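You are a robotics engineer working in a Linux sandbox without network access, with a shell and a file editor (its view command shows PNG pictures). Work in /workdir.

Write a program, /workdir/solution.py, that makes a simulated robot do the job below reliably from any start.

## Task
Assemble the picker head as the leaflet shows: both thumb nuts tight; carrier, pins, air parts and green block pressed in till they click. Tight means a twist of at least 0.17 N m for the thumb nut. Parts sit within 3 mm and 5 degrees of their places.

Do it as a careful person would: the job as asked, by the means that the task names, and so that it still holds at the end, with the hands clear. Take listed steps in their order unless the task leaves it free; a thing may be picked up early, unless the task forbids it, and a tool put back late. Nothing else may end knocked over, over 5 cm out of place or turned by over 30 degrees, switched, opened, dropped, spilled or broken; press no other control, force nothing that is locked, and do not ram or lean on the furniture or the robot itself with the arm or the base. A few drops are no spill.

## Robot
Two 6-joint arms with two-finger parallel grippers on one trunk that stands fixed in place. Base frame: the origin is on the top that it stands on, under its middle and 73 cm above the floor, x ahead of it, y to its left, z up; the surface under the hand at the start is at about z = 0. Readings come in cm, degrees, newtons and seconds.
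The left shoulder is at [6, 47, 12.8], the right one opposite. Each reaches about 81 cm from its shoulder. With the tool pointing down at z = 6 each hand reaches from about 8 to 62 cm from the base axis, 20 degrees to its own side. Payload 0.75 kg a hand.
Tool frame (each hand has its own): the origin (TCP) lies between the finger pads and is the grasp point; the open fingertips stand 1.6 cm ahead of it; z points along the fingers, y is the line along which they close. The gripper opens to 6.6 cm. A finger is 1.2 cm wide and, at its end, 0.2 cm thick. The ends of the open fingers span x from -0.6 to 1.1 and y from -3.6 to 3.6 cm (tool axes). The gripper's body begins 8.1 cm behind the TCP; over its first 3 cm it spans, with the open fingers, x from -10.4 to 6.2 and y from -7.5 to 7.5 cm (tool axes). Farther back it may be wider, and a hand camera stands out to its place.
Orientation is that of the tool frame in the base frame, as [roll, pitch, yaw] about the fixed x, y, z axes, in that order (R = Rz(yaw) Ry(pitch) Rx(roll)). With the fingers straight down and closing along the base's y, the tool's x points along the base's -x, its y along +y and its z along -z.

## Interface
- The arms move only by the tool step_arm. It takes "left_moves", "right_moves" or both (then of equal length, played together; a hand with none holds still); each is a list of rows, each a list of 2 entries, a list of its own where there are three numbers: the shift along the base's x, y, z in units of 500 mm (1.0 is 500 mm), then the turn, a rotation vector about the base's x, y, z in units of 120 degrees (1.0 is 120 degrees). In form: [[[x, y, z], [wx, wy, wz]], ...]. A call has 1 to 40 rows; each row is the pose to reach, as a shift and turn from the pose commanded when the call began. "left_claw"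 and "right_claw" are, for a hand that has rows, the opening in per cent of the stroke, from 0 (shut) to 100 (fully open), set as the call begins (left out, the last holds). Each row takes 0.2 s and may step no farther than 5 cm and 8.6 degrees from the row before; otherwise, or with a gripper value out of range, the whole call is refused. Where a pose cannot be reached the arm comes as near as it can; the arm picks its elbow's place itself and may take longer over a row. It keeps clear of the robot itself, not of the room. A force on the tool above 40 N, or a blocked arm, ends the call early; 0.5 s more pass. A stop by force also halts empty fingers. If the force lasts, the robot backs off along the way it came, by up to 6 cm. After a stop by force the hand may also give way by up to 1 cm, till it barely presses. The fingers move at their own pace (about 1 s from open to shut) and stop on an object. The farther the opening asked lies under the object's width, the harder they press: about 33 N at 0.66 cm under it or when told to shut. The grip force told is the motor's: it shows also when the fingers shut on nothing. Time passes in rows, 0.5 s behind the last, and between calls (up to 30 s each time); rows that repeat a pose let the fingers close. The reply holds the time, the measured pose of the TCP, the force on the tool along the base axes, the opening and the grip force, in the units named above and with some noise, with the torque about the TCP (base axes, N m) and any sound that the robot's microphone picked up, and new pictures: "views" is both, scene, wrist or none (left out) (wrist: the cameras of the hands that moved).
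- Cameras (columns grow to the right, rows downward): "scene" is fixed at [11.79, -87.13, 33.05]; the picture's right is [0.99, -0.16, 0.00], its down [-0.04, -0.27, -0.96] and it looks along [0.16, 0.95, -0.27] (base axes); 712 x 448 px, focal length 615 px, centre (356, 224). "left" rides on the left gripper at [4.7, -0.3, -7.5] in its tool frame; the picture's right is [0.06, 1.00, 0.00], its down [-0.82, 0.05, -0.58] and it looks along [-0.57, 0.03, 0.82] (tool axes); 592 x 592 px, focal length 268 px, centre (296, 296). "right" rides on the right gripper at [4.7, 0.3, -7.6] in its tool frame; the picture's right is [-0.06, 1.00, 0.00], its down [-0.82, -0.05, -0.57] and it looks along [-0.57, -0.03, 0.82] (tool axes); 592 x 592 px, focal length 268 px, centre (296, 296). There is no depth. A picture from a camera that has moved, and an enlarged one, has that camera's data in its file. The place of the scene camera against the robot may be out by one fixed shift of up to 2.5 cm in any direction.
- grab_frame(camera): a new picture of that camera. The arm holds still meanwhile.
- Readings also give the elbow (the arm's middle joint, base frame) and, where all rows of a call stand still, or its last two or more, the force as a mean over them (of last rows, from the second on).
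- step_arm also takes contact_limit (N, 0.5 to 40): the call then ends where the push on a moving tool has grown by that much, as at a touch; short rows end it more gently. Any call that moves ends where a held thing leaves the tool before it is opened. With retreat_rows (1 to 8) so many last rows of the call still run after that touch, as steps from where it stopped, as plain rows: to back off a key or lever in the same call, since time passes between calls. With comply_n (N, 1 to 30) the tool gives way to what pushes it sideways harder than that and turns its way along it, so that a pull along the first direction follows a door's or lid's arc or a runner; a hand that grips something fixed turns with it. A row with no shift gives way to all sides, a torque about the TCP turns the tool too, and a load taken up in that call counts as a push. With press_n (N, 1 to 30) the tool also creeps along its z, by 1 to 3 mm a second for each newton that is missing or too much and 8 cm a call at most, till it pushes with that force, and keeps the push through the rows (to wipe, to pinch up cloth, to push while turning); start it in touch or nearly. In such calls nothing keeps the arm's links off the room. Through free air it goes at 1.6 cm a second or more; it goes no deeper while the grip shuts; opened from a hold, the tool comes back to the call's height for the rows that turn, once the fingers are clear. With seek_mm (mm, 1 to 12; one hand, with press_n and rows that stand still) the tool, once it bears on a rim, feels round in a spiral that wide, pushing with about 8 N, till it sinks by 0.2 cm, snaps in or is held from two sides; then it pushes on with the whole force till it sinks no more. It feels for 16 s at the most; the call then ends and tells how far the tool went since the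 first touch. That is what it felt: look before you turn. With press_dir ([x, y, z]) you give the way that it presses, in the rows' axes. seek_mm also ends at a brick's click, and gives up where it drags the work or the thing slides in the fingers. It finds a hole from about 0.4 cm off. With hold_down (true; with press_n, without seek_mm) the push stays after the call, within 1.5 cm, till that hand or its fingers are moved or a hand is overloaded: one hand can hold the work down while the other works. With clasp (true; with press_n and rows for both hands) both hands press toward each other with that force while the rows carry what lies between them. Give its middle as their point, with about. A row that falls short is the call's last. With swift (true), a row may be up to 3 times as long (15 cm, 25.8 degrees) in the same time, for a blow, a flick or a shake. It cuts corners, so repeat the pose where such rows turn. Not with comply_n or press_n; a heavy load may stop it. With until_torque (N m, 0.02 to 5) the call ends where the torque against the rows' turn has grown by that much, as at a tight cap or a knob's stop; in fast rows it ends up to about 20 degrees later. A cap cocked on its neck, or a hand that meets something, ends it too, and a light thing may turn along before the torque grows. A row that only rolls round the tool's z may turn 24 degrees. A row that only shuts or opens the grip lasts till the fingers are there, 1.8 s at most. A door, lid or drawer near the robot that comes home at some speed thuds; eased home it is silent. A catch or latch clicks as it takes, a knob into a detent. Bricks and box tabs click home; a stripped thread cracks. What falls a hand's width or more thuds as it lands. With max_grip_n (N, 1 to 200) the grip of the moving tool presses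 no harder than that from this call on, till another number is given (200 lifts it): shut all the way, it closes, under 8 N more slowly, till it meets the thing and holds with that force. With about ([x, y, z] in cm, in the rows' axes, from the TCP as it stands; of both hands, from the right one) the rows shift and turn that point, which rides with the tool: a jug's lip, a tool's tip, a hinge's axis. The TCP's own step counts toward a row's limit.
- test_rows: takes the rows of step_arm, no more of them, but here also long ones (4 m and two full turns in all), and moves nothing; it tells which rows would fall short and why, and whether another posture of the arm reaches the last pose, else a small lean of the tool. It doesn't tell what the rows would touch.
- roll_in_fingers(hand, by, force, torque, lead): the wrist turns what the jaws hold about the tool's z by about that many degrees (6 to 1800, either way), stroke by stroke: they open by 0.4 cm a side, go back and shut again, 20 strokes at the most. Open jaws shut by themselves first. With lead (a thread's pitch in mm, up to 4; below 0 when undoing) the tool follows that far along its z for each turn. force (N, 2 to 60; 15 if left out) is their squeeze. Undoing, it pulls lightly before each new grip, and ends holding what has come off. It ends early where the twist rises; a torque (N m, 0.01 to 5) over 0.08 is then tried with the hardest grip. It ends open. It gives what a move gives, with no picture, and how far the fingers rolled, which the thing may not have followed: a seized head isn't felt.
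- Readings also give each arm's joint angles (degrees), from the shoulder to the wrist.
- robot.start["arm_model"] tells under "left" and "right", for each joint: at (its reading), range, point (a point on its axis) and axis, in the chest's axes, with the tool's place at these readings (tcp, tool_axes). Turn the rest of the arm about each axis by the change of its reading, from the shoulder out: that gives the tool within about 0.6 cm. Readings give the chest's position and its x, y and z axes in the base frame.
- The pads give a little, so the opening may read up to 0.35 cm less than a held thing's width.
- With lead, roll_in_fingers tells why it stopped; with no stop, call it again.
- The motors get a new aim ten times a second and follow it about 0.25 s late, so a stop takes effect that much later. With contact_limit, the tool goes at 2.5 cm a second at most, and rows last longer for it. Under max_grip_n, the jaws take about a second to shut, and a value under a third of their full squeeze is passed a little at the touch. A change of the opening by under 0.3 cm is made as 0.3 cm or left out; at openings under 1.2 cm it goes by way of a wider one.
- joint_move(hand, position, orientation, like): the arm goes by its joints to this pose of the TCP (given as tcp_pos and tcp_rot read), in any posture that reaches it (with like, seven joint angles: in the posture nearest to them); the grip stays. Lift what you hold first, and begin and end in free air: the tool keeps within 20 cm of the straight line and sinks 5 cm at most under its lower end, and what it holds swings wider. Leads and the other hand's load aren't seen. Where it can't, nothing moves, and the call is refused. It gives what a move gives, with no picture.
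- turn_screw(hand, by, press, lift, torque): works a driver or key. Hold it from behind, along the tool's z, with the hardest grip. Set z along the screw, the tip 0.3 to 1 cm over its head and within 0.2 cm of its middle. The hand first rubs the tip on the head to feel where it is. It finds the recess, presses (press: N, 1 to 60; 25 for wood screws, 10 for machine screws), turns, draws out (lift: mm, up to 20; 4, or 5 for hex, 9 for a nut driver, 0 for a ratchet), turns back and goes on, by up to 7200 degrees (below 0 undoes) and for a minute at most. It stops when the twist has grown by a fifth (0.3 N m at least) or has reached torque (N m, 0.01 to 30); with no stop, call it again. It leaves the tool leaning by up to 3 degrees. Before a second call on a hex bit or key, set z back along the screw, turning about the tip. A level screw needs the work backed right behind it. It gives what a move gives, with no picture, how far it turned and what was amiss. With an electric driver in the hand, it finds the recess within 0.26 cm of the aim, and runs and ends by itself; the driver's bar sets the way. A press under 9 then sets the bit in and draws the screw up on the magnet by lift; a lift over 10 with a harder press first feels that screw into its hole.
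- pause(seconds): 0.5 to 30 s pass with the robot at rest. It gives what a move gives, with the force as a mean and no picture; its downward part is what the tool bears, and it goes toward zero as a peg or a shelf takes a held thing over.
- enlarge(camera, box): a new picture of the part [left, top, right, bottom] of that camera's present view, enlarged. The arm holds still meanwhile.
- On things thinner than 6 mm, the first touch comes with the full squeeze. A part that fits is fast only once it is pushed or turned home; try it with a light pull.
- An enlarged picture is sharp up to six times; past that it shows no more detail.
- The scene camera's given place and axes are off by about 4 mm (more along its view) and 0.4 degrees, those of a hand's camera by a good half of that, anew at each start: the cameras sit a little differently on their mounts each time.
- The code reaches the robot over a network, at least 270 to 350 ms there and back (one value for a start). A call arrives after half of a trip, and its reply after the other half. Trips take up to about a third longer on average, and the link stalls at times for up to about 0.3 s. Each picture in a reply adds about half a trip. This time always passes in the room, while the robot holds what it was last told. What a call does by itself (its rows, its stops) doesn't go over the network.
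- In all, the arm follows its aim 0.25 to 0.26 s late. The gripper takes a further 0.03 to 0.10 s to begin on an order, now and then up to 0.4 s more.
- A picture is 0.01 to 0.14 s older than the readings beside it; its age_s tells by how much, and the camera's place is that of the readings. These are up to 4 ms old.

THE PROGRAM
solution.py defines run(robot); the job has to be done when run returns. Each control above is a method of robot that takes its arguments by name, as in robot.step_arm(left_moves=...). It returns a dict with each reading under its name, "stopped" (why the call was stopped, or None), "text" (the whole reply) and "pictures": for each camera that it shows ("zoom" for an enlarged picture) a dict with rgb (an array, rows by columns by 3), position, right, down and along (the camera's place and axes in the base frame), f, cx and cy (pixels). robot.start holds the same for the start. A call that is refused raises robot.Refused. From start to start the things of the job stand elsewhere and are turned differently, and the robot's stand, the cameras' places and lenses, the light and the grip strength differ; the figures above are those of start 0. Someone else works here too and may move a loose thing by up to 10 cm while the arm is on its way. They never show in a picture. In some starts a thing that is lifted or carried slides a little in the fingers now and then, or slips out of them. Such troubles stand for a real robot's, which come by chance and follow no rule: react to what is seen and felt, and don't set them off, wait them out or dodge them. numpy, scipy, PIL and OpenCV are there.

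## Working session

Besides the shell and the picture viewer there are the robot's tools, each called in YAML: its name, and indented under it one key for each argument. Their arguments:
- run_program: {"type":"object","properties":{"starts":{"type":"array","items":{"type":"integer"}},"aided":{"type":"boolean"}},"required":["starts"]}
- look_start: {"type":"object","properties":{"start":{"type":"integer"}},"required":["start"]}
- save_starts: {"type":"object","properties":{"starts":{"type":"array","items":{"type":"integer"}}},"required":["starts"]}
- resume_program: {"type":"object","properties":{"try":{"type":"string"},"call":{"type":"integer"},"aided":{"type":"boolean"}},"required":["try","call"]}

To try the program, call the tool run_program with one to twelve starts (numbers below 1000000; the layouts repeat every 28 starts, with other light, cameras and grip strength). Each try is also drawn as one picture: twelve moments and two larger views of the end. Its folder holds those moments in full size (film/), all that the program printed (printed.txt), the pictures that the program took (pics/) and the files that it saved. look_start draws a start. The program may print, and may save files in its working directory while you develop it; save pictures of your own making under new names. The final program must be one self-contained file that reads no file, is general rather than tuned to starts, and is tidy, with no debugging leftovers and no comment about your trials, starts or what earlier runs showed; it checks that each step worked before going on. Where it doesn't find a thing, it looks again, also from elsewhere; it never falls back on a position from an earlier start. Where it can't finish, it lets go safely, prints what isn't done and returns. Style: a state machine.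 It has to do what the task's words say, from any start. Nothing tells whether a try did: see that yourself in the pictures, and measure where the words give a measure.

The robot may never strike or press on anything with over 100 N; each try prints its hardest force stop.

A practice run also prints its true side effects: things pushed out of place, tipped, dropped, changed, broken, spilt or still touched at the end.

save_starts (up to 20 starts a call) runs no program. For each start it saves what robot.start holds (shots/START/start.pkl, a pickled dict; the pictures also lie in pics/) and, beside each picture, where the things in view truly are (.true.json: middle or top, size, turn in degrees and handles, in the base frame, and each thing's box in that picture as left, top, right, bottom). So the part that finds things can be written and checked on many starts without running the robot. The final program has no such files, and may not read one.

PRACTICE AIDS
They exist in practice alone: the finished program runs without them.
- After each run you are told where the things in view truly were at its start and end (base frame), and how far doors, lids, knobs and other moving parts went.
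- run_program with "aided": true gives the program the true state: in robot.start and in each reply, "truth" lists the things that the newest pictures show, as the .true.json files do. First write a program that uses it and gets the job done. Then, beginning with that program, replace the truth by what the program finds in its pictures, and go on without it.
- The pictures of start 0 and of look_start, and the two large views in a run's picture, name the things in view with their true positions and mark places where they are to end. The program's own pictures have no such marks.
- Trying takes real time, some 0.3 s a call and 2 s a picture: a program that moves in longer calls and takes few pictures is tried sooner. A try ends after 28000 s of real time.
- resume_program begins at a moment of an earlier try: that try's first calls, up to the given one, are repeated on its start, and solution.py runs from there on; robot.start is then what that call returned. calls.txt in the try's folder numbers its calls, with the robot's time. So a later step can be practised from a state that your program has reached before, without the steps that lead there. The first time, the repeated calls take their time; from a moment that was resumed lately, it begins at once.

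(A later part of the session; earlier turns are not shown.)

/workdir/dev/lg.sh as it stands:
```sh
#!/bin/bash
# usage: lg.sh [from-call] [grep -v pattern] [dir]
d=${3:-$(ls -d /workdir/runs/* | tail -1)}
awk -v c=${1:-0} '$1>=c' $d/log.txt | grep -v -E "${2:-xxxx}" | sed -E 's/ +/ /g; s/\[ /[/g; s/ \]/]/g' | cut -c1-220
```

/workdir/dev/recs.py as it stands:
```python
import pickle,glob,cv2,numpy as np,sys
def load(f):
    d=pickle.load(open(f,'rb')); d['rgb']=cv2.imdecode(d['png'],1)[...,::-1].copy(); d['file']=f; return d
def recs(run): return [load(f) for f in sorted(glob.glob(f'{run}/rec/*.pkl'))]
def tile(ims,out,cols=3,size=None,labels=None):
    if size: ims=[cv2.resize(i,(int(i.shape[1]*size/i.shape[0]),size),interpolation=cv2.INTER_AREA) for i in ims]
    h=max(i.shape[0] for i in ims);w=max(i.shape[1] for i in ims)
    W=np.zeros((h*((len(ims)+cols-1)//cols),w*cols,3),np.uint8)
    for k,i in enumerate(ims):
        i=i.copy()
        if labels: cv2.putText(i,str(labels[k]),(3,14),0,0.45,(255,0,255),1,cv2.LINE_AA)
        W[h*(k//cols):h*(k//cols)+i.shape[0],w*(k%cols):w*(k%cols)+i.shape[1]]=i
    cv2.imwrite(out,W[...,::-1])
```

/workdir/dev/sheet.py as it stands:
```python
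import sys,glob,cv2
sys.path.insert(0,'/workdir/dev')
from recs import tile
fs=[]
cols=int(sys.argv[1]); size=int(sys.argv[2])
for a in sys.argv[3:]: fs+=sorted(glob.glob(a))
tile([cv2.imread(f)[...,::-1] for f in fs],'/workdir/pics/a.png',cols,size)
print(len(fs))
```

run_program:
  starts: [0,2,3,4,5,6,7,8,9,10]
  aided: true

```text
start 0: the program ran to its end; ended at 1989 s after 855 calls; force stops 0; side effects: none; picture: runs/044_start0/film.png
truly, at the start (base frame, cm): insulating plate middle [42.8, 20.5, 2.0], turned -90.0 degrees; cylinder block middle [26.0, 20.5, 3.1], turned -90.0 degrees; return spring middle [19.1, 12.5, 1.4], turned 94.0 degrees; brass piston middle [13.1, 16.5, 2.7], turned 37.0 degrees; end plate middle [34.4, 20.5, 2.0], turned -90.0 degrees; code reader middle [50.4, -23.1, 1.2], turned -169.0 degrees; thumb nut middle [15.9, 0.5, 0.8], turned 173.0 degrees; thumb nut middle [43.2, -14.2, 1.6], turned -136.0 degrees; pin carrier middle [19.4, -23.5, 1.5], turned -24.0 degrees; gripper pin middle [43.5, -18.0, 3.6], turned -90.0 degrees; gripper pin middle [43.5, -21.0, 3.6], turned -90.0 degrees; gripper pin middle [43.5, -24.0, 3.6], turned -90.0 degrees; gripper pin middle [43.5, -27.0, 3.6], turned -90.0 degrees; air fitting middle [30.7, -28.9, 1.5], turned -115.0 degrees; air silencer middle [26.3, -34.6, 0.7], turned -118.0 degrees; terminal block middle [31.8, -22.2, 1.6], turned 1.0 degrees
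truly, at the end (base frame, cm): insulating plate middle [37.5, -0.9, 3.0], turned 90.0 degrees; cylinder block middle [37.5, -1.0, 5.7], turned 90.0 degrees; brass piston middle [37.5, -0.9, 9.1], turned 3.0 degrees; end plate middle [37.5, -0.9, 8.4], turned 90.0 degrees; code reader middle [40.2, 7.2, 4.0], turned 90.0 degrees; thumb nut middle [37.5, 3.5, 9.6], turned 85.0 degrees; pin carrier middle [37.5, -0.9, 12.0], turned -90.0 degrees; gripper pin middle [36.3, 0.3, 14.6], turned -136.0 degrees; gripper pin middle [38.8, -2.2, 14.5], turned -15.0 degrees; gripper pin middle [36.2, -2.2, 14.5], turned -30.0 degrees; gripper pin middle [38.8, 0.3, 14.6], turned -61.0 degrees; air fitting middle [33.9, 6.9, 3.5], turned 87.0 degrees; air silencer middle [33.9, -8.7, 3.5], turned -120.0 degrees; terminal block middle [40.1, -9.2, 3.3], turned -90.0 degrees; yellow towel middle [29.5, -47.5, 2.7], its own corners [[21.9, -40.5, 0.7], [30.3, -49.8, 0.3], [35.8, -59.4, 0.3], [24.0, -43.6, 2.8]], 21% lying open
thumb nut: stopped in row 5 (right hand): the held thing left the tool; the commanded pose is now the measured one
The picker head is assembled.

start 2: the program ran to its end; ended at 1855 s after 794 calls; force stops 0; side effects: none; picture: runs/044_start2/film.png
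truly, at the start (base frame, cm): insulating plate middle [42.8, 20.5, 2.0], turned -90.0 degrees; cylinder block middle [11.3, 8.9, 2.3], turned -65.0 degrees; return spring middle [12.8, -4.2, 1.1], turned 127.0 degrees; brass piston middle [28.9, 15.3, 3.5], turned -16.0 degrees; end plate middle [34.4, 20.5, 2.0], turned -90.0 degrees; code reader middle [41.8, -31.4, 3.4], turned 83.0 degrees; thumb nut middle [28.5, 8.2, 1.6], turned 60.0 degrees; thumb nut middle [29.7, -14.0, 1.6], turned 159.0 degrees; pin carrier middle [21.2, -14.6, 2.0], turned 16.0 degrees; gripper pin middle [43.5, -18.0, 3.6], turned -90.0 degrees; gripper pin middle [43.5, -21.0, 3.6], turned -90.0 degrees; gripper pin middle [43.5, -24.0, 3.6], turned -90.0 degrees; gripper pin middle [43.5, -27.0, 3.6], turned -90.0 degrees; air fitting middle [46.5, -27.8, 1.5], turned -176.0 degrees; air silencer middle [26.0, -25.5, 1.5], turned 88.0 degrees; terminal block middle [47.3, -15.0, 1.5], turned 0.0 degrees
truly, at the end (base frame, cm): insulating plate middle [37.4, -1.0, 3.0], turned 90.0 degrees; cylinder block middle [37.6, -1.0, 5.7], turned -90.0 degrees; brass piston middle [37.5, -1.0, 9.1], turned 16.0 degrees; end plate middle [37.5, -1.1, 8.4], turned 90.0 degrees; code reader middle [40.1, 7.2, 4.0], turned -90.0 degrees; thumb nut middle [37.5, 3.5, 9.6], turned 127.0 degrees; thumb nut middle [37.5, -5.5, 9.6], turned 150.0 degrees; pin carrier middle [37.5, -1.0, 12.0], turned 0.0 degrees; gripper pin middle [36.2, 0.2, 14.5], turned -135.0 degrees; gripper pin middle [38.8, -2.3, 14.6], turned -14.0 degrees; gripper pin middle [38.7, 0.2, 14.6], turned -89.0 degrees; gripper pin middle [36.2, -2.3, 14.5], turned -29.0 degrees; air fitting middle [33.9, 6.8, 3.5],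 turned 95.0 degrees; air silencer middle [33.9, -8.8, 3.5], turned 44.0 degrees; terminal block middle [40.1, -9.2, 3.3], turned -90.0 degrees; yellow towel middle [29.5, -47.5, 2.7], its own corners [[21.9, -40.5, 0.7], [30.3, -49.8, 0.3], [35.8, -59.4, 0.3], [24.0, -43.6, 2.7]], 21% lying open
cylinder block: it is not where it was
The picker head is assembled.

start 3: the program ran to its end; ended at 947 s after 468 calls; force stops 0; side effects: none; picture: runs/044_start3/film.png
truly, at the start (base frame, cm): insulating plate middle [37.8, 30.5, 2.0], turned -90.0 degrees; cylinder block middle [12.8, 28.7, 2.8], turned -7.0 degrees; return spring middle [17.5, 21.6, 1.9], turned 89.0 degrees; brass piston middle [9.0, 16.6, 1.0], turned 94.0 degrees; end plate middle [29.4, 30.5, 2.0], turned -90.0 degrees; code reader middle [26.0, -7.6, 3.4], turned 62.0 degrees; thumb nut middle [23.3, 22.0, 1.6], turned -34.0 degrees; thumb nut middle [21.1, -11.8, 1.6], turned 149.0 degrees; pin carrier middle [43.6, -2.1, 1.5], turned -76.0 degrees; gripper pin middle [38.5, -8.0, 3.6], turned -90.0 degrees; gripper pin middle [38.5, -11.0, 3.6], turned -90.0 degrees; gripper pin middle [38.5, -14.0, 3.6], turned -90.0 degrees; gripper pin middle [38.5, -17.0, 3.6], turned -90.0 degrees; air fitting middle [33.2, -22.9, 1.0], turned -140.0 degrees; air silencer middle [22.2, -23.0, 0.9], turned 1.0 degrees; terminal block middle [19.0, -17.4, 1.6], turned -163.0 degrees
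truly, at the end (base frame, cm): insulating plate middle [32.5, 9.0, 3.0], turned -90.0 degrees; cylinder block middle [32.5, 8.9, 5.7], turned -90.0 degrees; return spring middle [32.5, 9.0, 5.3], turned 44.0 degrees; brass piston middle [10.5, 7.8, 1.0], turned 92.0 degrees; end plate middle [29.4, 30.5, 2.0], turned -90.0 degrees; code reader middle [35.1, 17.2, 4.0], turned -90.0 degrees; thumb nut middle [23.3, 22.0, 1.6], turned -34.0 degrees; thumb nut middle [21.1, -11.8, 1.6], turned 149.0 degrees; pin carrier middle [43.7, -2.1, 1.5], turned -76.0 degrees; gripper pin middle [38.5, -8.0, 3.6], turned -90.0 degrees; gripper pin middle [38.5, -11.0, 3.6], turned -90.0 degrees; gripper pin middle [38.5, -14.0, 3.6], turned -90.0 degrees; gripper pin middle [38.5, -17.0, 3.6], turned -90.0 degrees; air fitting middle [28.9, 16.8, 3.5], turned 150.0 degrees; air silencer middle [28.9, 1.2, 3.5], turned 18.0 degrees; terminal block middle [35.1, 0.7, 3.3], turned -89.0 degrees
cylinder block: it does not go in
spring: it sits badly
spring: no grip takes it to its seat
spring: it sits badly
spring: no grip takes it to its seat
spring: it sits badly
spring: the fingers missed it
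spring: it sits badly
spring: no grip takes it to its seat
spring: it sits badly
piston: no clear path
piston: no clear path
piston: no clear path
piston: no clear path
piston: no clear path
piston: no clear path
piston: no clear path
piston: no clear path
piston: no clear path
piston: no clear path
piston: no clear path
piston: no clear path
piston: no clear path
Not mounted: piston, end plate, thumb nut, thumb nut, pin carrier, pin, pin, pin, pin

start 4: the program ran to its end; ended at 2413 s after 926 calls; force stops 0; side effects: none; picture: runs/044_start4/film.png
truly, at the start (base frame, cm): insulating plate middle [42.8, 25.5, 2.0], turned -90.0 degrees; cylinder block middle [18.8, 26.1, 2.9], turned 29.0 degrees; return spring middle [26.9, 17.9, 1.9], turned 39.0 degrees; brass piston middle [22.1, 0.1, 3.5], turned 32.0 degrees; end plate middle [34.4, 25.5, 2.0], turned -90.0 degrees; code reader middle [50.8, -23.1, 1.5], turned -106.0 degrees; thumb nut middle [15.1, 1.7, 0.8], turned -169.0 degrees; thumb nut middle [40.0, -17.2, 1.6], turned -120.0 degrees; pin carrier middle [19.6, -19.1, 1.5], turned 86.0 degrees; gripper pin middle [43.5, -13.0, 3.6], turned -90.0 degrees; gripper pin middle [43.5, -16.0, 3.6], turned -90.0 degrees; gripper pin middle [43.5, -19.0, 3.6], turned -90.0 degrees; gripper pin middle [43.5, -22.0, 3.6], turned -90.0 degrees; air fitting middle [47.4, -27.9, 0.7], turned 113.0 degrees; air silencer middle [18.0, -13.3, 0.7], turned 6.0 degrees; terminal block middle [28.3, -12.0, 1.6], turned -165.0 degrees
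truly, at the end (base frame, cm): insulating plate middle [37.5, 4.0, 3.0], turned 90.0 degrees; cylinder block middle [37.4, 4.0, 5.7], turned 90.0 degrees; brass piston middle [37.4, 4.1, 9.1], turned -93.0 degrees; end plate middle [37.5, 4.1, 8.4], turned 90.0 degrees; code reader middle [40.1, 12.2, 4.0], turned 90.0 degrees; thumb nut middle [37.5, 8.5, 9.6], turned -123.0 degrees; thumb nut middle [37.5, -0.5, 9.6], turned -82.0 degrees; pin carrier middle [37.4, 4.1, 12.0], turned 0.0 degrees; gripper pin middle [38.7, 2.8, 14.5], turned -120.0 degrees; gripper pin middle [36.2, 2.8, 14.5], turned -121.0 degrees; gripper pin middle [36.2, 5.3, 14.6], turned -90.0 degrees; gripper pin middle [38.7, 5.3, 14.6], turned -104.0 degrees; air fitting middle [33.9, 11.8, 3.5], turned 128.0 degrees; air silencer middle [33.9, -3.8, 3.5], turned 57.0 degrees; terminal block middle [40.0, -4.2, 3.3], turned -90.0 degrees; yellow towel middle [29.5, -42.5, 2.7], its own corners [[21.9, -35.5, 0.7], [30.3, -44.8, 0.3], [35.8, -54.4, 0.3], [24.0, -38.6, 2.7]], 21% lying open
green block: it does not click
pin carrier: no grip takes it to its seat
pin carrier: it is not where it was
pin carrier: no grip takes it to its seat
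pin carrier: no grip takes it to its seat
pin carrier: no grip takes it to its seat
pin carrier: no grip takes it to its seat
pin carrier: it is not where it was
The picker head is assembled.

start 5: the program ran to its end; ended at 2086 s after 872 calls; force stops 0; side effects: none; picture: runs/044_start5/film.png
truly, at the start (base frame, cm): insulating plate middle [42.8, 20.5, 2.0], turned -90.0 degrees; cylinder block middle [26.0, 20.5, 3.1], turned -90.0 degrees; return spring middle [18.1, 14.1, 1.1], turned -88.0 degrees; brass piston middle [13.0, 1.9, 2.7], turned -64.0 degrees; end plate middle [34.4, 20.5, 2.0], turned -90.0 degrees; code reader middle [24.5, -9.0, 3.4], turned 63.0 degrees; thumb nut middle [18.0, -2.7, 0.8], turned 123.0 degrees; thumb nut middle [19.6, -15.6, 1.1], turned 134.0 degrees; pin carrier middle [29.1, -20.7, 2.0], turned -54.0 degrees; gripper pin middle [43.5, -18.0, 3.6], turned -90.0 degrees; gripper pin middle [43.5, -21.0, 3.6], turned -90.0 degrees; gripper pin middle [43.5, -24.0, 3.6], turned -90.0 degrees; gripper pin middle [43.5, -27.0, 3.6], turned -90.0 degrees; air fitting middle [32.9, -13.7, 1.5], turned -18.0 degrees; air silencer middle [35.0, -33.3, 0.8], turned 142.0 degrees; terminal block middle [38.8, -30.2, 1.6], turned 10.0 degrees
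truly, at the end (base frame, cm): insulating plate middle [37.5, -0.9, 3.0], turned -90.0 degrees; cylinder block middle [37.5, -1.0, 5.7], turned 90.0 degrees; brass piston middle [37.5, -1.0, 9.1], turned -127.0 degrees; end plate middle [37.6, -1.0, 8.4], turned 90.0 degrees; code reader middle [40.1, 7.3, 4.0], turned 90.0 degrees; thumb nut middle [37.5, -5.5, 9.6], turned 70.0 degrees; thumb nut middle [37.5, 3.5, 9.6], turned -64.0 degrees; pin carrier middle [37.5, -1.0, 12.0], turned -90.0 degrees; gripper pin middle [36.3, 0.3, 14.6], turned -120.0 degrees; gripper pin middle [38.8, -2.2, 14.5], turned -105.0 degrees; gripper pin middle [36.3, -2.2, 14.5], turned -29.0 degrees; gripper pin middle [38.8, 0.3, 14.5], turned -59.0 degrees; air fitting middle [33.9, 6.8, 3.5], turned 87.0 degrees; air silencer middle [33.9, -8.8, 3.5], turned 61.0 degrees; terminal block middle [40.1, -9.2, 3.3], turned -90.0 degrees; yellow towel middle [29.5, -47.5, 2.7], its own corners [[21.9, -40.5, 0.7], [30.3, -49.8, 0.3], [35.8, -59.4, 0.3], [24.0, -43.6, 2.7]], 21% lying open
insulating plate: stopped in row 6 (left hand): the held thing left the tool; the commanded pose is now the measured one
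spring: no clear path
The picker head is assembled.

start 6: the program ran to its end; ended at 1823 s after 763 calls; force stops 0; side effects: none; picture: runs/044_start6/film.png
truly, at the start (base frame, cm): insulating plate middle [37.8, 25.5, 2.0], turned -90.0 degrees; cylinder block middle [15.4, 23.6, 3.0], turned -168.0 degrees; return spring middle [13.2, -1.4, 1.1], turned 89.0 degrees; brass piston middle [20.7, 3.1, 3.5], turned 113.0 degrees; end plate middle [29.4, 25.5, 2.0], turned -90.0 degrees; code reader middle [16.2, -21.3, 3.4], turned 46.0 degrees; thumb nut middle [8.3, 6.9, 0.8], turned 98.0 degrees; thumb nut middle [29.2, -25.7, 1.6], turned -166.0 degrees; pin carrier middle [13.7, -11.4, 1.5], turned 68.0 degrees; gripper pin middle [38.5, -13.0, 3.6], turned -90.0 degrees; gripper pin middle [38.5, -16.0, 3.6], turned -90.0 degrees; gripper pin middle [38.5, -19.0, 3.6], turned -90.0 degrees; gripper pin middle [38.5, -22.0, 3.6], turned -90.0 degrees; air fitting middle [38.2, -10.1, 1.5], turned -109.0 degrees; air silencer middle [35.4, -21.8, 1.5], turned 38.0 degrees; terminal block middle [23.8, -25.3, 1.6], turned 165.0 degrees
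truly, at the end (base frame, cm): insulating plate middle [32.5, 4.0, 3.0], turned -90.0 degrees; cylinder block middle [32.5, 4.0, 5.7], turned -90.0 degrees; brass piston middle [32.5, 4.0, 9.1], turned 8.0 degrees; end plate middle [32.5, 4.0, 8.4], turned -90.0 degrees; code reader middle [35.1, 12.2, 4.0], turned -90.0 degrees; thumb nut middle [32.5, 8.5, 9.6], turned -7.0 degrees; thumb nut middle [32.5, -0.5, 9.6], turned 65.0 degrees; pin carrier middle [32.5, 4.0, 12.0], turned 0.0 degrees; gripper pin middle [33.7, 5.2, 14.6], turned -106.0 degrees; gripper pin middle [31.2, 5.2, 14.5], turned -136.0 degrees; gripper pin middle [33.7, 2.7, 14.5], turned -90.0 degrees; gripper pin middle [31.2, 2.7, 14.5], turned -135.0 degrees; air fitting middle [28.9, 11.8, 3.5], turned 107.0 degrees; air silencer middle [28.9, -3.8, 3.5], turned -179.0 degrees; terminal block middle [35.1, -4.2, 3.3], turned -90.0 degrees; yellow towel middle [24.5, -42.6, 2.7], its own corners [[16.9, -35.5, 0.7], [25.3, -44.8, 0.3], [30.8, -54.4, 0.3], [19.0, -38.6, 2.7]], 21% lying open
The picker head is assembled.

start 7: the program ran to its end; ended at 2672 s after 1044 calls; force stops 0; side effects: none; picture: runs/044_start7/film.png
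truly, at the start (base frame, cm): insulating plate middle [37.8, 25.5, 2.0], turned -90.0 degrees; cylinder block middle [14.7, 20.1, 3.0], turned 10.0 degrees; return spring middle [3.6, 21.9, 1.1], turned 2.0 degrees; brass piston middle [22.1, 12.4, 3.5], turned -23.0 degrees; end plate middle [29.4, 25.5, 2.0], turned -90.0 degrees; code reader middle [44.6, -2.1, 1.6], turned -158.0 degrees; thumb nut middle [8.0, 1.3, 0.8], turned 148.0 degrees; thumb nut middle [18.1, -18.8, 1.6], turned -1.0 degrees; pin carrier middle [14.2, -7.0, 1.2], turned -81.0 degrees; gripper pin middle [38.5, -13.0, 3.6], turned -90.0 degrees; gripper pin middle [38.5, -16.0, 3.6], turned -90.0 degrees; gripper pin middle [38.5, -19.0, 3.6], turned -90.0 degrees; gripper pin middle [38.5, -22.0, 3.6], turned -90.0 degrees; air fitting middle [24.4, -20.4, 1.5], turned -180.0 degrees; air silencer middle [24.5, -5.2, 1.5], turned 117.0 degrees; terminal block middle [26.7, -12.5, 1.6], turned 99.0 degrees
truly, at the end (base frame, cm): insulating plate middle [32.5, 4.0, 3.0], turned 90.0 degrees; cylinder block middle [32.5, 4.0, 5.7], turned 90.0 degrees; brass piston middle [32.5, 4.0, 9.1], turned 169.0 degrees; end plate middle [32.5, 4.1, 8.4], turned -90.0 degrees; code reader middle [35.1, 12.1, 4.0], turned -90.0 degrees; thumb nut middle [32.5, 8.5, 9.6], turned 60.0 degrees; thumb nut middle [32.5, -0.5, 9.6], turned 129.0 degrees; pin carrier middle [32.5, 4.0, 12.0], turned 90.0 degrees; gripper pin middle [33.8, 5.2, 14.6], turned -106.0 degrees; gripper pin middle [31.3, 5.2, 14.6], turned -136.0 degrees; gripper pin middle [33.8, 2.7, 14.5], turned -90.0 degrees; gripper pin middle [31.3, 2.7, 14.5], turned -135.0 degrees; air fitting middle [28.9, 11.8, 3.5], turned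 148.0 degrees; air silencer middle [28.9, -3.8, 3.5], turned -47.0 degrees; terminal block middle [35.0, -4.2, 3.3], turned -90.0 degrees; yellow towel middle [24.5, -42.6, 2.7], its own corners [[16.9, -35.6, 0.7], [25.3, -44.8, 0.3], [30.8, -54.4, 0.3], [19.0, -38.6, 2.7]], 21% lying open
air silencer: it is not where it was
green block: no grip takes it to its seat
green block: the fingers missed it
green block: no grip takes it to its seat
green block: it does not click
green block: no clear path
green block: no clear path
green block: no clear path
green block: no clear path
spring: it sits badly
spring: no grip takes it to its seat
pin carrier: no grip takes it to its seat
pin carrier: no grip takes it to its seat
pin carrier: no grip takes it to its seat
pin carrier: the fingers missed it
pin carrier: it is not where it was
pin carrier: it is not where it was
pin carrier: the fingers missed it
pin carrier: no grip takes it to its seat
pin carrier: the fingers missed it
The picker head is assembled.

start 8: the program ran to its end; ended at 1824 s after 773 calls; force stops 0; side effects: none; picture: runs/044_start8/film.png
truly, at the start (base frame, cm): insulating plate middle [37.8, 30.5, 2.0], turned -90.0 degrees; cylinder block middle [21.0, 30.5, 3.1], turned -90.0 degrees; return spring middle [13.4, 12.2, 1.1], turned 93.0 degrees; brass piston middle [9.0, 27.1, 1.0], turned 90.0 degrees; end plate middle [29.4, 30.5, 2.0], turned -90.0 degrees; code reader middle [34.8, -9.3, 3.4], turned -59.0 degrees; thumb nut middle [17.1, 3.9, 1.6], turned -161.0 degrees; thumb nut middle [25.7, -17.1, 1.6], turned -9.0 degrees; pin carrier middle [14.6, -10.8, 1.5], turned 98.0 degrees; gripper pin middle [38.5, -8.0, 3.6], turned -90.0 degrees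; gripper pin middle [38.5, -11.0, 3.6], turned -90.0 degrees; gripper pin middle [38.5, -14.0, 3.6], turned -90.0 degrees; gripper pin middle [38.5, -17.0, 3.6], turned -90.0 degrees; air fitting middle [24.7, -6.9, 1.5], turned 28.0 degrees; air silencer middle [30.7, -24.1, 0.7], turned 77.0 degrees; terminal block middle [43.5, -20.7, 1.2], turned 29.0 degrees
truly, at the end (base frame, cm): insulating plate middle [32.4, 9.0, 3.0], turned -90.0 degrees; cylinder block middle [32.6, 9.1, 5.7], turned -90.0 degrees; brass piston middle [32.6, 9.0, 9.1], turned 152.0 degrees; end plate middle [32.5, 9.0, 8.4], turned -90.0 degrees; code reader middle [35.1, 17.2, 4.0], turned -90.0 degrees; thumb nut middle [32.5, 4.5, 9.6], turned 4.0 degrees; thumb nut middle [32.5, 13.5, 9.6], turned -34.0 degrees; pin carrier middle [32.6, 9.0, 12.0], turned 0.0 degrees; gripper pin middle [33.8, 10.2, 14.6], turned -105.0 degrees; gripper pin middle [31.3, 10.2, 14.6], turned -120.0 degrees; gripper pin middle [33.8, 7.7, 14.6], turned -107.0 degrees; gripper pin middle [31.3, 7.7, 14.5], turned -121.0 degrees; air fitting middle [28.9, 16.8, 3.5], turned 139.0 degrees; air silencer middle [28.9, 1.2, 3.5], turned 134.0 degrees; terminal block middle [35.1, 0.8, 3.3], turned -89.0 degrees; yellow towel middle [24.5, -37.6, 2.7], its own corners [[16.9, -30.5, 0.7], [25.3, -39.8, 0.3], [30.8, -49.4, 0.3], [19.0, -33.6, 2.7]], 21% lying open
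spring: no clear path
The picker head is assembled.

start 9: the program ran to its end; ended at 3075 s after 1025 calls; force stops 0; side effects: none; picture: runs/044_start9/film.png
truly, at the start (base frame, cm): insulating plate middle [37.8, 30.5, 2.0], turned -90.0 degrees; cylinder block middle [17.2, 29.2, 3.1], turned -153.0 degrees; return spring middle [10.4, 10.5, 1.1], turned 65.0 degrees; brass piston middle [23.3, 16.8, 3.5], turned -19.0 degrees; end plate middle [29.4, 30.5, 2.0], turned -90.0 degrees; code reader middle [36.8, -21.0, 3.4], turned -27.0 degrees; thumb nut middle [11.1, 18.3, 0.8], turned -68.0 degrees; thumb nut middle [17.4, 2.0, 1.6], turned -7.0 degrees; pin carrier middle [21.5, -7.0, 2.0], turned -90.0 degrees; gripper pin middle [38.5, -8.0, 3.6], turned -90.0 degrees; gripper pin middle [38.5, -11.0, 3.6], turned -90.0 degrees; gripper pin middle [38.5, -14.0, 3.6], turned -90.0 degrees; gripper pin middle [38.5, -17.0, 3.6], turned -90.0 degrees; air fitting middle [26.1, -16.4, 1.5], turned -30.0 degrees; air silencer middle [42.3, -17.0, 1.4], turned 93.0 degrees; terminal block middle [20.3, -13.9, 1.6], turned -48.0 degrees
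truly, at the end (base frame, cm): insulating plate middle [32.5, 9.0, 3.0], turned -90.0 degrees; cylinder block middle [32.5, 9.1, 5.7], turned 90.0 degrees; brass piston middle [32.5, 9.1, 9.1], turned -165.0 degrees; end plate middle [32.5, 9.0, 8.4], turned -90.0 degrees; code reader middle [35.2, 17.2, 4.0], turned -90.0 degrees; thumb nut middle [32.6, 13.5, 9.6], turned -153.0 degrees; thumb nut middle [32.5, 4.5, 9.6], turned -9.0 degrees; pin carrier middle [21.5, -7.0, 2.0], turned -90.0 degrees; gripper pin middle [38.5, -8.0, 3.6], turned -90.0 degrees; gripper pin middle [38.5, -11.0, 3.6], turned -90.0 degrees; gripper pin middle [38.5, -14.0, 3.6], turned -90.0 degrees; gripper pin middle [38.5, -17.0, 3.6], turned -90.0 degrees; air fitting middle [28.9, 16.8, 3.5], turned -42.0 degrees; air silencer middle [28.9, 1.2, 3.5], turned -165.0 degrees; terminal block middle [35.1, 0.8, 3.3], turned -90.0 degrees; yellow towel middle [24.5, -37.6, 2.7], its own corners [[16.9, -30.5, 0.7], [25.3, -39.8, 0.3], [30.8, -49.4, 0.3], [19.0, -33.6, 2.7]], 21% lying open
insulating plate: it does not go in
spring: the fingers missed it
thumb nut: it does not get tight
thumb nut: it is not down
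thumb nut: it does not get tight
thumb nut: it is not down
thumb nut: it does not get tight
thumb nut: it is not down
thumb nut: it does not get tight
Not mounted: thumb nut, pin carrier, pin, pin, pin, pin

start 10: the program ran to its end; ended at 2336 s after 975 calls; force stops 0; side effects: none; picture: runs/044_start10/film.png
truly, at the start (base frame, cm): insulating plate middle [47.8, 30.5, 2.0], turned -90.0 degrees; cylinder block middle [32.8, 23.4, 3.1], turned 90.0 degrees; return spring middle [17.7, 22.1, 1.1], turned -88.0 degrees; brass piston middle [33.3, 14.7, 3.5], turned -70.0 degrees; end plate middle [39.4, 30.5, 2.0], turned -90.0 degrees; code reader middle [44.8, -26.4, 1.5], turned 169.0 degrees; thumb nut middle [17.8, 7.4, 0.8], turned -52.0 degrees; thumb nut middle [36.7, -9.2, 1.6], turned 105.0 degrees; pin carrier middle [29.4, -4.0, 2.0], turned 31.0 degrees; gripper pin middle [48.5, -8.0, 3.6], turned -90.0 degrees; gripper pin middle [48.5, -11.0, 3.6], turned -90.0 degrees; gripper pin middle [48.5, -14.0, 3.6], turned -90.0 degrees; gripper pin middle [48.5, -17.0, 3.6], turned -90.0 degrees; air fitting middle [42.7, -23.0, 0.7], turned -98.0 degrees; air silencer middle [51.4, -21.3, 1.5], turned 91.0 degrees; terminal block middle [35.9, -14.8, 1.6], turned 60.0 degrees
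truly, at the end (base frame, cm): insulating plate middle [42.5, 9.0, 3.0], turned -90.0 degrees; cylinder block middle [42.5, 9.0, 5.7], turned 90.0 degrees; brass piston middle [42.5, 9.0, 9.1], turned 59.0 degrees; end plate middle [42.4, 9.0, 8.4], turned -90.0 degrees; code reader middle [45.2, 17.2, 4.0], turned 90.0 degrees; thumb nut middle [42.5, 4.5, 9.6], turned -155.0 degrees; thumb nut middle [42.5, 13.5, 9.6], turned -46.0 degrees; pin carrier middle [42.5, 9.0, 12.0], turned 0.0 degrees; gripper pin middle [43.8, 10.2, 14.5], turned -14.0 degrees; gripper pin middle [41.3, 10.3, 14.6], turned -135.0 degrees; gripper pin middle [43.8, 7.8, 14.5], turned -30.0 degrees; gripper pin middle [41.3, 7.8, 14.6], turned -120.0 degrees; air fitting middle [38.9, 16.8, 3.5], turned -51.0 degrees; air silencer middle [38.9, 1.2, 3.5], turned 179.0 degrees; terminal block middle [45.1, 0.8, 3.3], turned -90.0 degrees; yellow towel middle [34.5, -37.6, 2.7], its own corners [[26.9, -30.6, 0.7], [35.3, -39.8, 0.3], [40.8, -49.4, 0.3], [29.0, -33.6, 2.7]], 21% lying open
green block: it does not click
green block: it does not click
code reader: no grip takes it to its seat
insulating plate: it does not go in
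cylinder block: it does not go in
spring: it is not where it was
The picker head is assembled.
```

```bash
cd /workdir; awk 'NR%10==1' dev/mon.log | tr '\n' ';'; echo; for d in runs/044_*; do echo -n "$(basename $d): "; grep "END " $d/log.txt | grep -oE "(carrier|pin|piston) \[[^]]*\] t[0-9]+" | sed -E 's/ \[.*\]//' | tr '\n' ' '; grep -c POP $d/log.txt; done; dev/lg.sh 0 "localise|slide|grip |PLAN|STEADY|ALIGN|CARRY|GRASP|APPROACH|RELEASE|VERIFY|agree|leg" runs/044_start9 | awk '$1>470' | grep -v "twist 0.0" | cut -c1-170 | head -50
```

```text
044_start0: piston t0 carrier t1 pin t1 pin t1 pin t3 pin t2 0
044_start10: piston t0 carrier t1 pin t1 pin t1 pin t1 pin t1 0
044_start2: piston t0 carrier t1 pin t1 pin t1 pin t1 pin t2 0
044_start3: 0
044_start4: piston t0 carrier t1 pin t1 pin t1 pin t1 pin t1 0
044_start5: piston t0 carrier t1 pin t1 pin t1 pin t1 pin t1 0
044_start6: piston t0 carrier t0 pin t0 pin t0 pin t0 pin t1 0
044_start7: piston t0 carrier t1 pin t1 pin t1 pin t1 pin t1 0
044_start8: piston t0 carrier t1 pin t1 pin t2 pin t2 pin t1 0
044_start9: piston t0 0
 481 1092s seated 0.74 miss [0.05 0.07 -0.19 0.29 0.1 0.] TRUE-est [0.1 0.1 -0.] tilt 0 yaw -165.0 cpu 0.2
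 481 1092s CHOOSE piston 05:05
 484 1098s recognise end plate 0.81 [-3.1 21.43 2.05] z[-0.03 -0. 1.] x[1. 0. 0.03] TRUE-est [0. 0.1 -0.] tilt 0 yaw -90.0 cpu 0.8
 493 1117s held 0.85 change [-0.05 0. 0.08 1.07 -0.15 -0.02] cpu 0.3
 493 1117s miss [-0.01 0.2 6.99 -0.66 0.81 0.02] TRUE-est [0.01 0.1 0.01] tilt 1 yaw -90.0
 496 1122s held 0.83 change [0.05 0. -0.02 0.19 -0.09 0.03] cpu 0.3
 496 1122s miss [0.08 -0.03 4.45 -0.06 0.16 0.18] TRUE-est [0.02 0.03 0.05] tilt 0 yaw -90.0
 496 1122s INSERT end plate 
 501 1130s held 0.79 change [0. -0.01 -0.04 0.65 0.51 -0.2] cpu 0.3
 501 1130s miss [-0.13 -0.08 3.19 0.48 0.61 0.26] TRUE-est [0.03 0.08 -0.09] tilt 0 yaw -90.0
 504 1133s held 0.81 change [-0.03 0.01 0.06 -0.92 -0.47 0.17] cpu 0.3
 504 1133s miss [0. -0.04 1.5 -0.47 -0.85 -0.06] TRUE-est [-0. 0.04 0.] tilt 1 yaw -90.0
 510 1143s seated 0.87 miss [-0.02 -0.02 -0.06 -0.3 -0.2 -0.13] TRUE-est [0. 0. 0.] tilt 0 yaw -90.0 cpu 0.4
 510 1143s CHOOSE end plate 05:06
 513 1150s recognise thumb nut 0.80 [-15.1 -7. 1.6] z[0.01 -0.01 1.] x[0.99 -0.14 -0.01] TRUE-est [-0. 0. -0.] tilt 0 yaw -7.0 cpu 1.1
 524 1173s held 0.67 change [-0.05 0. 0.01 -0.22 0.63 1.35] cpu 0.2
 524 1173s miss [-0.01 -0.03 4.32 0.43 -0.51 0.] TRUE-est [0.01 0.03 0.08] tilt 1 yaw 1.0
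 528 1178s held 0.64 change [-0.01 -0.01 0.01 0.49 -0.46 -0.17] cpu 0.2
 528 1178s miss [0.04 -0.02 2.27 -0.75 0.22 -0.] TRUE-est [0.06 0.12 0.13] tilt 1 yaw 1.0
 528 1178s INSERT thumb nut 
 533 1190s SCREW thumb nut 
 563 1328s twist 0.10 q6 84 [0.04 -4.45 11.01] F [5. -7. 2.] 2.38 TRUE-est [0. 0. 0.3] tilt 0 yaw -52.0
 572 1368s twist -0.03 q6 84 [0.02 -4.47 10.91] F [-1. 1. 0.] 2.36 TRUE-est [0. 0. 0.2] tilt 0 yaw -16.0
 599 1473s ! step_arm stopped in row 12 (left hand): the torque grew by the amount asked; the commanded pose is now the measured one | stopped in row 12 (left hand): the 
 604 1484s twist 0.22 q6 -75 [0.02 -4.48 10.87] F [-1. 2. 0.] 2.32 TRUE-est [0. 0. -0.] tilt 0 yaw 0.0
 605 1485s twist 0.26 q6 -71 [0.01 -4.49 10.87] F [-0. 2. -0.] 2.32 TRUE-est [0. 0. -0.] tilt 0 yaw -3.0
 606 1486s twist 0.29 q6 -67 [0.02 -4.5 10.88] F [-2. 3. -0.] 2.32 TRUE-est [0. 0. -0.] tilt 0 yaw -7.0
 607 1488s twist 0.34 q6 -63 [0.01 -4.51 10.88] F [-1. 1. -1.] 2.32 TRUE-est [0. 0. -0.] tilt 0 yaw -10.0
 612 1493s seated 0.89 miss [0.03 0. -0.12 -0.15 0.9 -0.] TRUE-est [0. 0. -0.] tilt 0 yaw -10.0 cpu 0.3
 612 1493s CHOOSE thumb nut 05:14
 615 1505s recognise thumb nut 0.69 [-21.27 9.4 0.49] z[-0.09 -0.16 0.98] x[0.99 0.04 0.1] TRUE-est [-0.1 -0.1 0.3] tilt 180 yaw -68.0 cpu 1.3
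 618 1513s recognise thumb nut 0.68 [-21.32 9.31 0.48] z[0.01 -0.03 1.] x[1. 0.03 -0.01] TRUE-est [-0.1 -0. 0.3] tilt 180 yaw -68.0 cpu 1.0
 621 1519s recognise thumb nut 0.61 [-21.33 9.34 0.48] z[0. -0.04 1.] x[0.99 0.14 0.] TRUE-est [-0.1 -0. 0.3] tilt 180 yaw -68.0 cpu 1.0
 632 1542s held 0.58 change [-0.08 0. 0.18 0.15 -0.67 -0.12] cpu 0.3
 632 1542s miss [-0.09 -0.13 4.11 -1.06 0.14 -0.] TRUE-est [-0.01 0.03 0.49] tilt 178 yaw -76.0
 635 1546s held 0.63 change [-0.01 -0. 0.03 -0.02 0.13 2.4] cpu 0.3
 635 1546s miss [-0.04 0.08 1.97 0.43 0.11 -0.] TRUE-est [0.04 0.02 0.53] tilt 179 yaw -76.0
 635 1546s INSERT thumb nut 
 640 1558s SCREW thumb nut 
 676 1704s twist 0.10 q6 84 [0.02 4.56 10.96] F [0. -1. 0.] 2.38 TRUE-est [0. 0. -0.] tilt 180 yaw 75.0
 681 1726s twist -0.03 q6 84 [-0. 4.56 10.78] F [-1. 1. 0.] 2.33 TRUE-est [0. 0. 0.1] tilt 180 yaw -87.0
 723 1896s twist -0.01 q6 85 [-0. 4.53 10.82] F [3. -3. 1.] 2.39 TRUE-est [0. 0. -0.] tilt 180 yaw -106.0
 727 1914s FAILED 3 Trouble('it does not get tight') -> recover
 727 1914s RECOVER thumb nut 
 732 1920s seated 0.74 miss [0. -0.05 -0.58 0.75 0.17 -0.] TRUE-est [0. 0. -0.] tilt 180 yaw 91.0 cpu 0.2
 735 1925s seated 0.71 miss [0.03 -0.04 -0.52 -0.12 0.27 0.] TRUE-est [0. 0. -0.] tilt 180 yaw 91.0 cpu 0.5
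 735 1925s FAILED 4 'it is not down' -> screw
 735 1925s SCREW thumb nut 
 822 2287s twist -0.03 q6 85 [-0.05 4.49 10.81] F [3. -3. 1.] 2.32 TRUE-est [0. 0. -0.] tilt 180 yaw 56.0
 826 2305s FAILED 7 Trouble('it does not get tight') -> recoverawk: fatal: cannot open file `dev/mon.log' for reading: No such file or directory
```

```bash
cd /workdir; grep "found thumb\|recognise thumb" runs/044_start9/log.txt | head -4 | sed -E 's/ +/ /g' | cut -c1-150; python dev/sheet.py 3 400 runs/044_start9/dbg/0615* runs/044_start9/dbg/0621* runs/044_start9/dbg/0635* runs/044_start9/dbg/0732* runs/044_start9/dbg/0528* runs/044_start9/dbg/0513*
```

```text
 57 111s found thumb nut [-15.1 -6.94 1.64] z[ 0. -0.09 1. ] x[ 1. -0.06 -0.01]
 57 111s found thumb nut ? [-21.43 9.45 0.72] z[ 0.1 -0.19 0.98] x[ 0.99 -0.08 -0.12]
 64 157s recognise thumb nut 0.68 [-21.34 9.3 0.79] z[ 0.01 0.03 -1. ] x[-1. 0.04 -0.01] TRUE-est [-0.1 0. 0. ] tilt 180 yaw -68.0 cpu 0.8
 513 1150s recognise thumb nut 0.80 [-15.1 -7. 1.6] z[ 0.01 -0.01 1. ] x[ 0.99 -0.14 -0.01] TRUE-est [-0. 0. -0.] tilt 0 yaw -7.0 cpu 1.1
6
```

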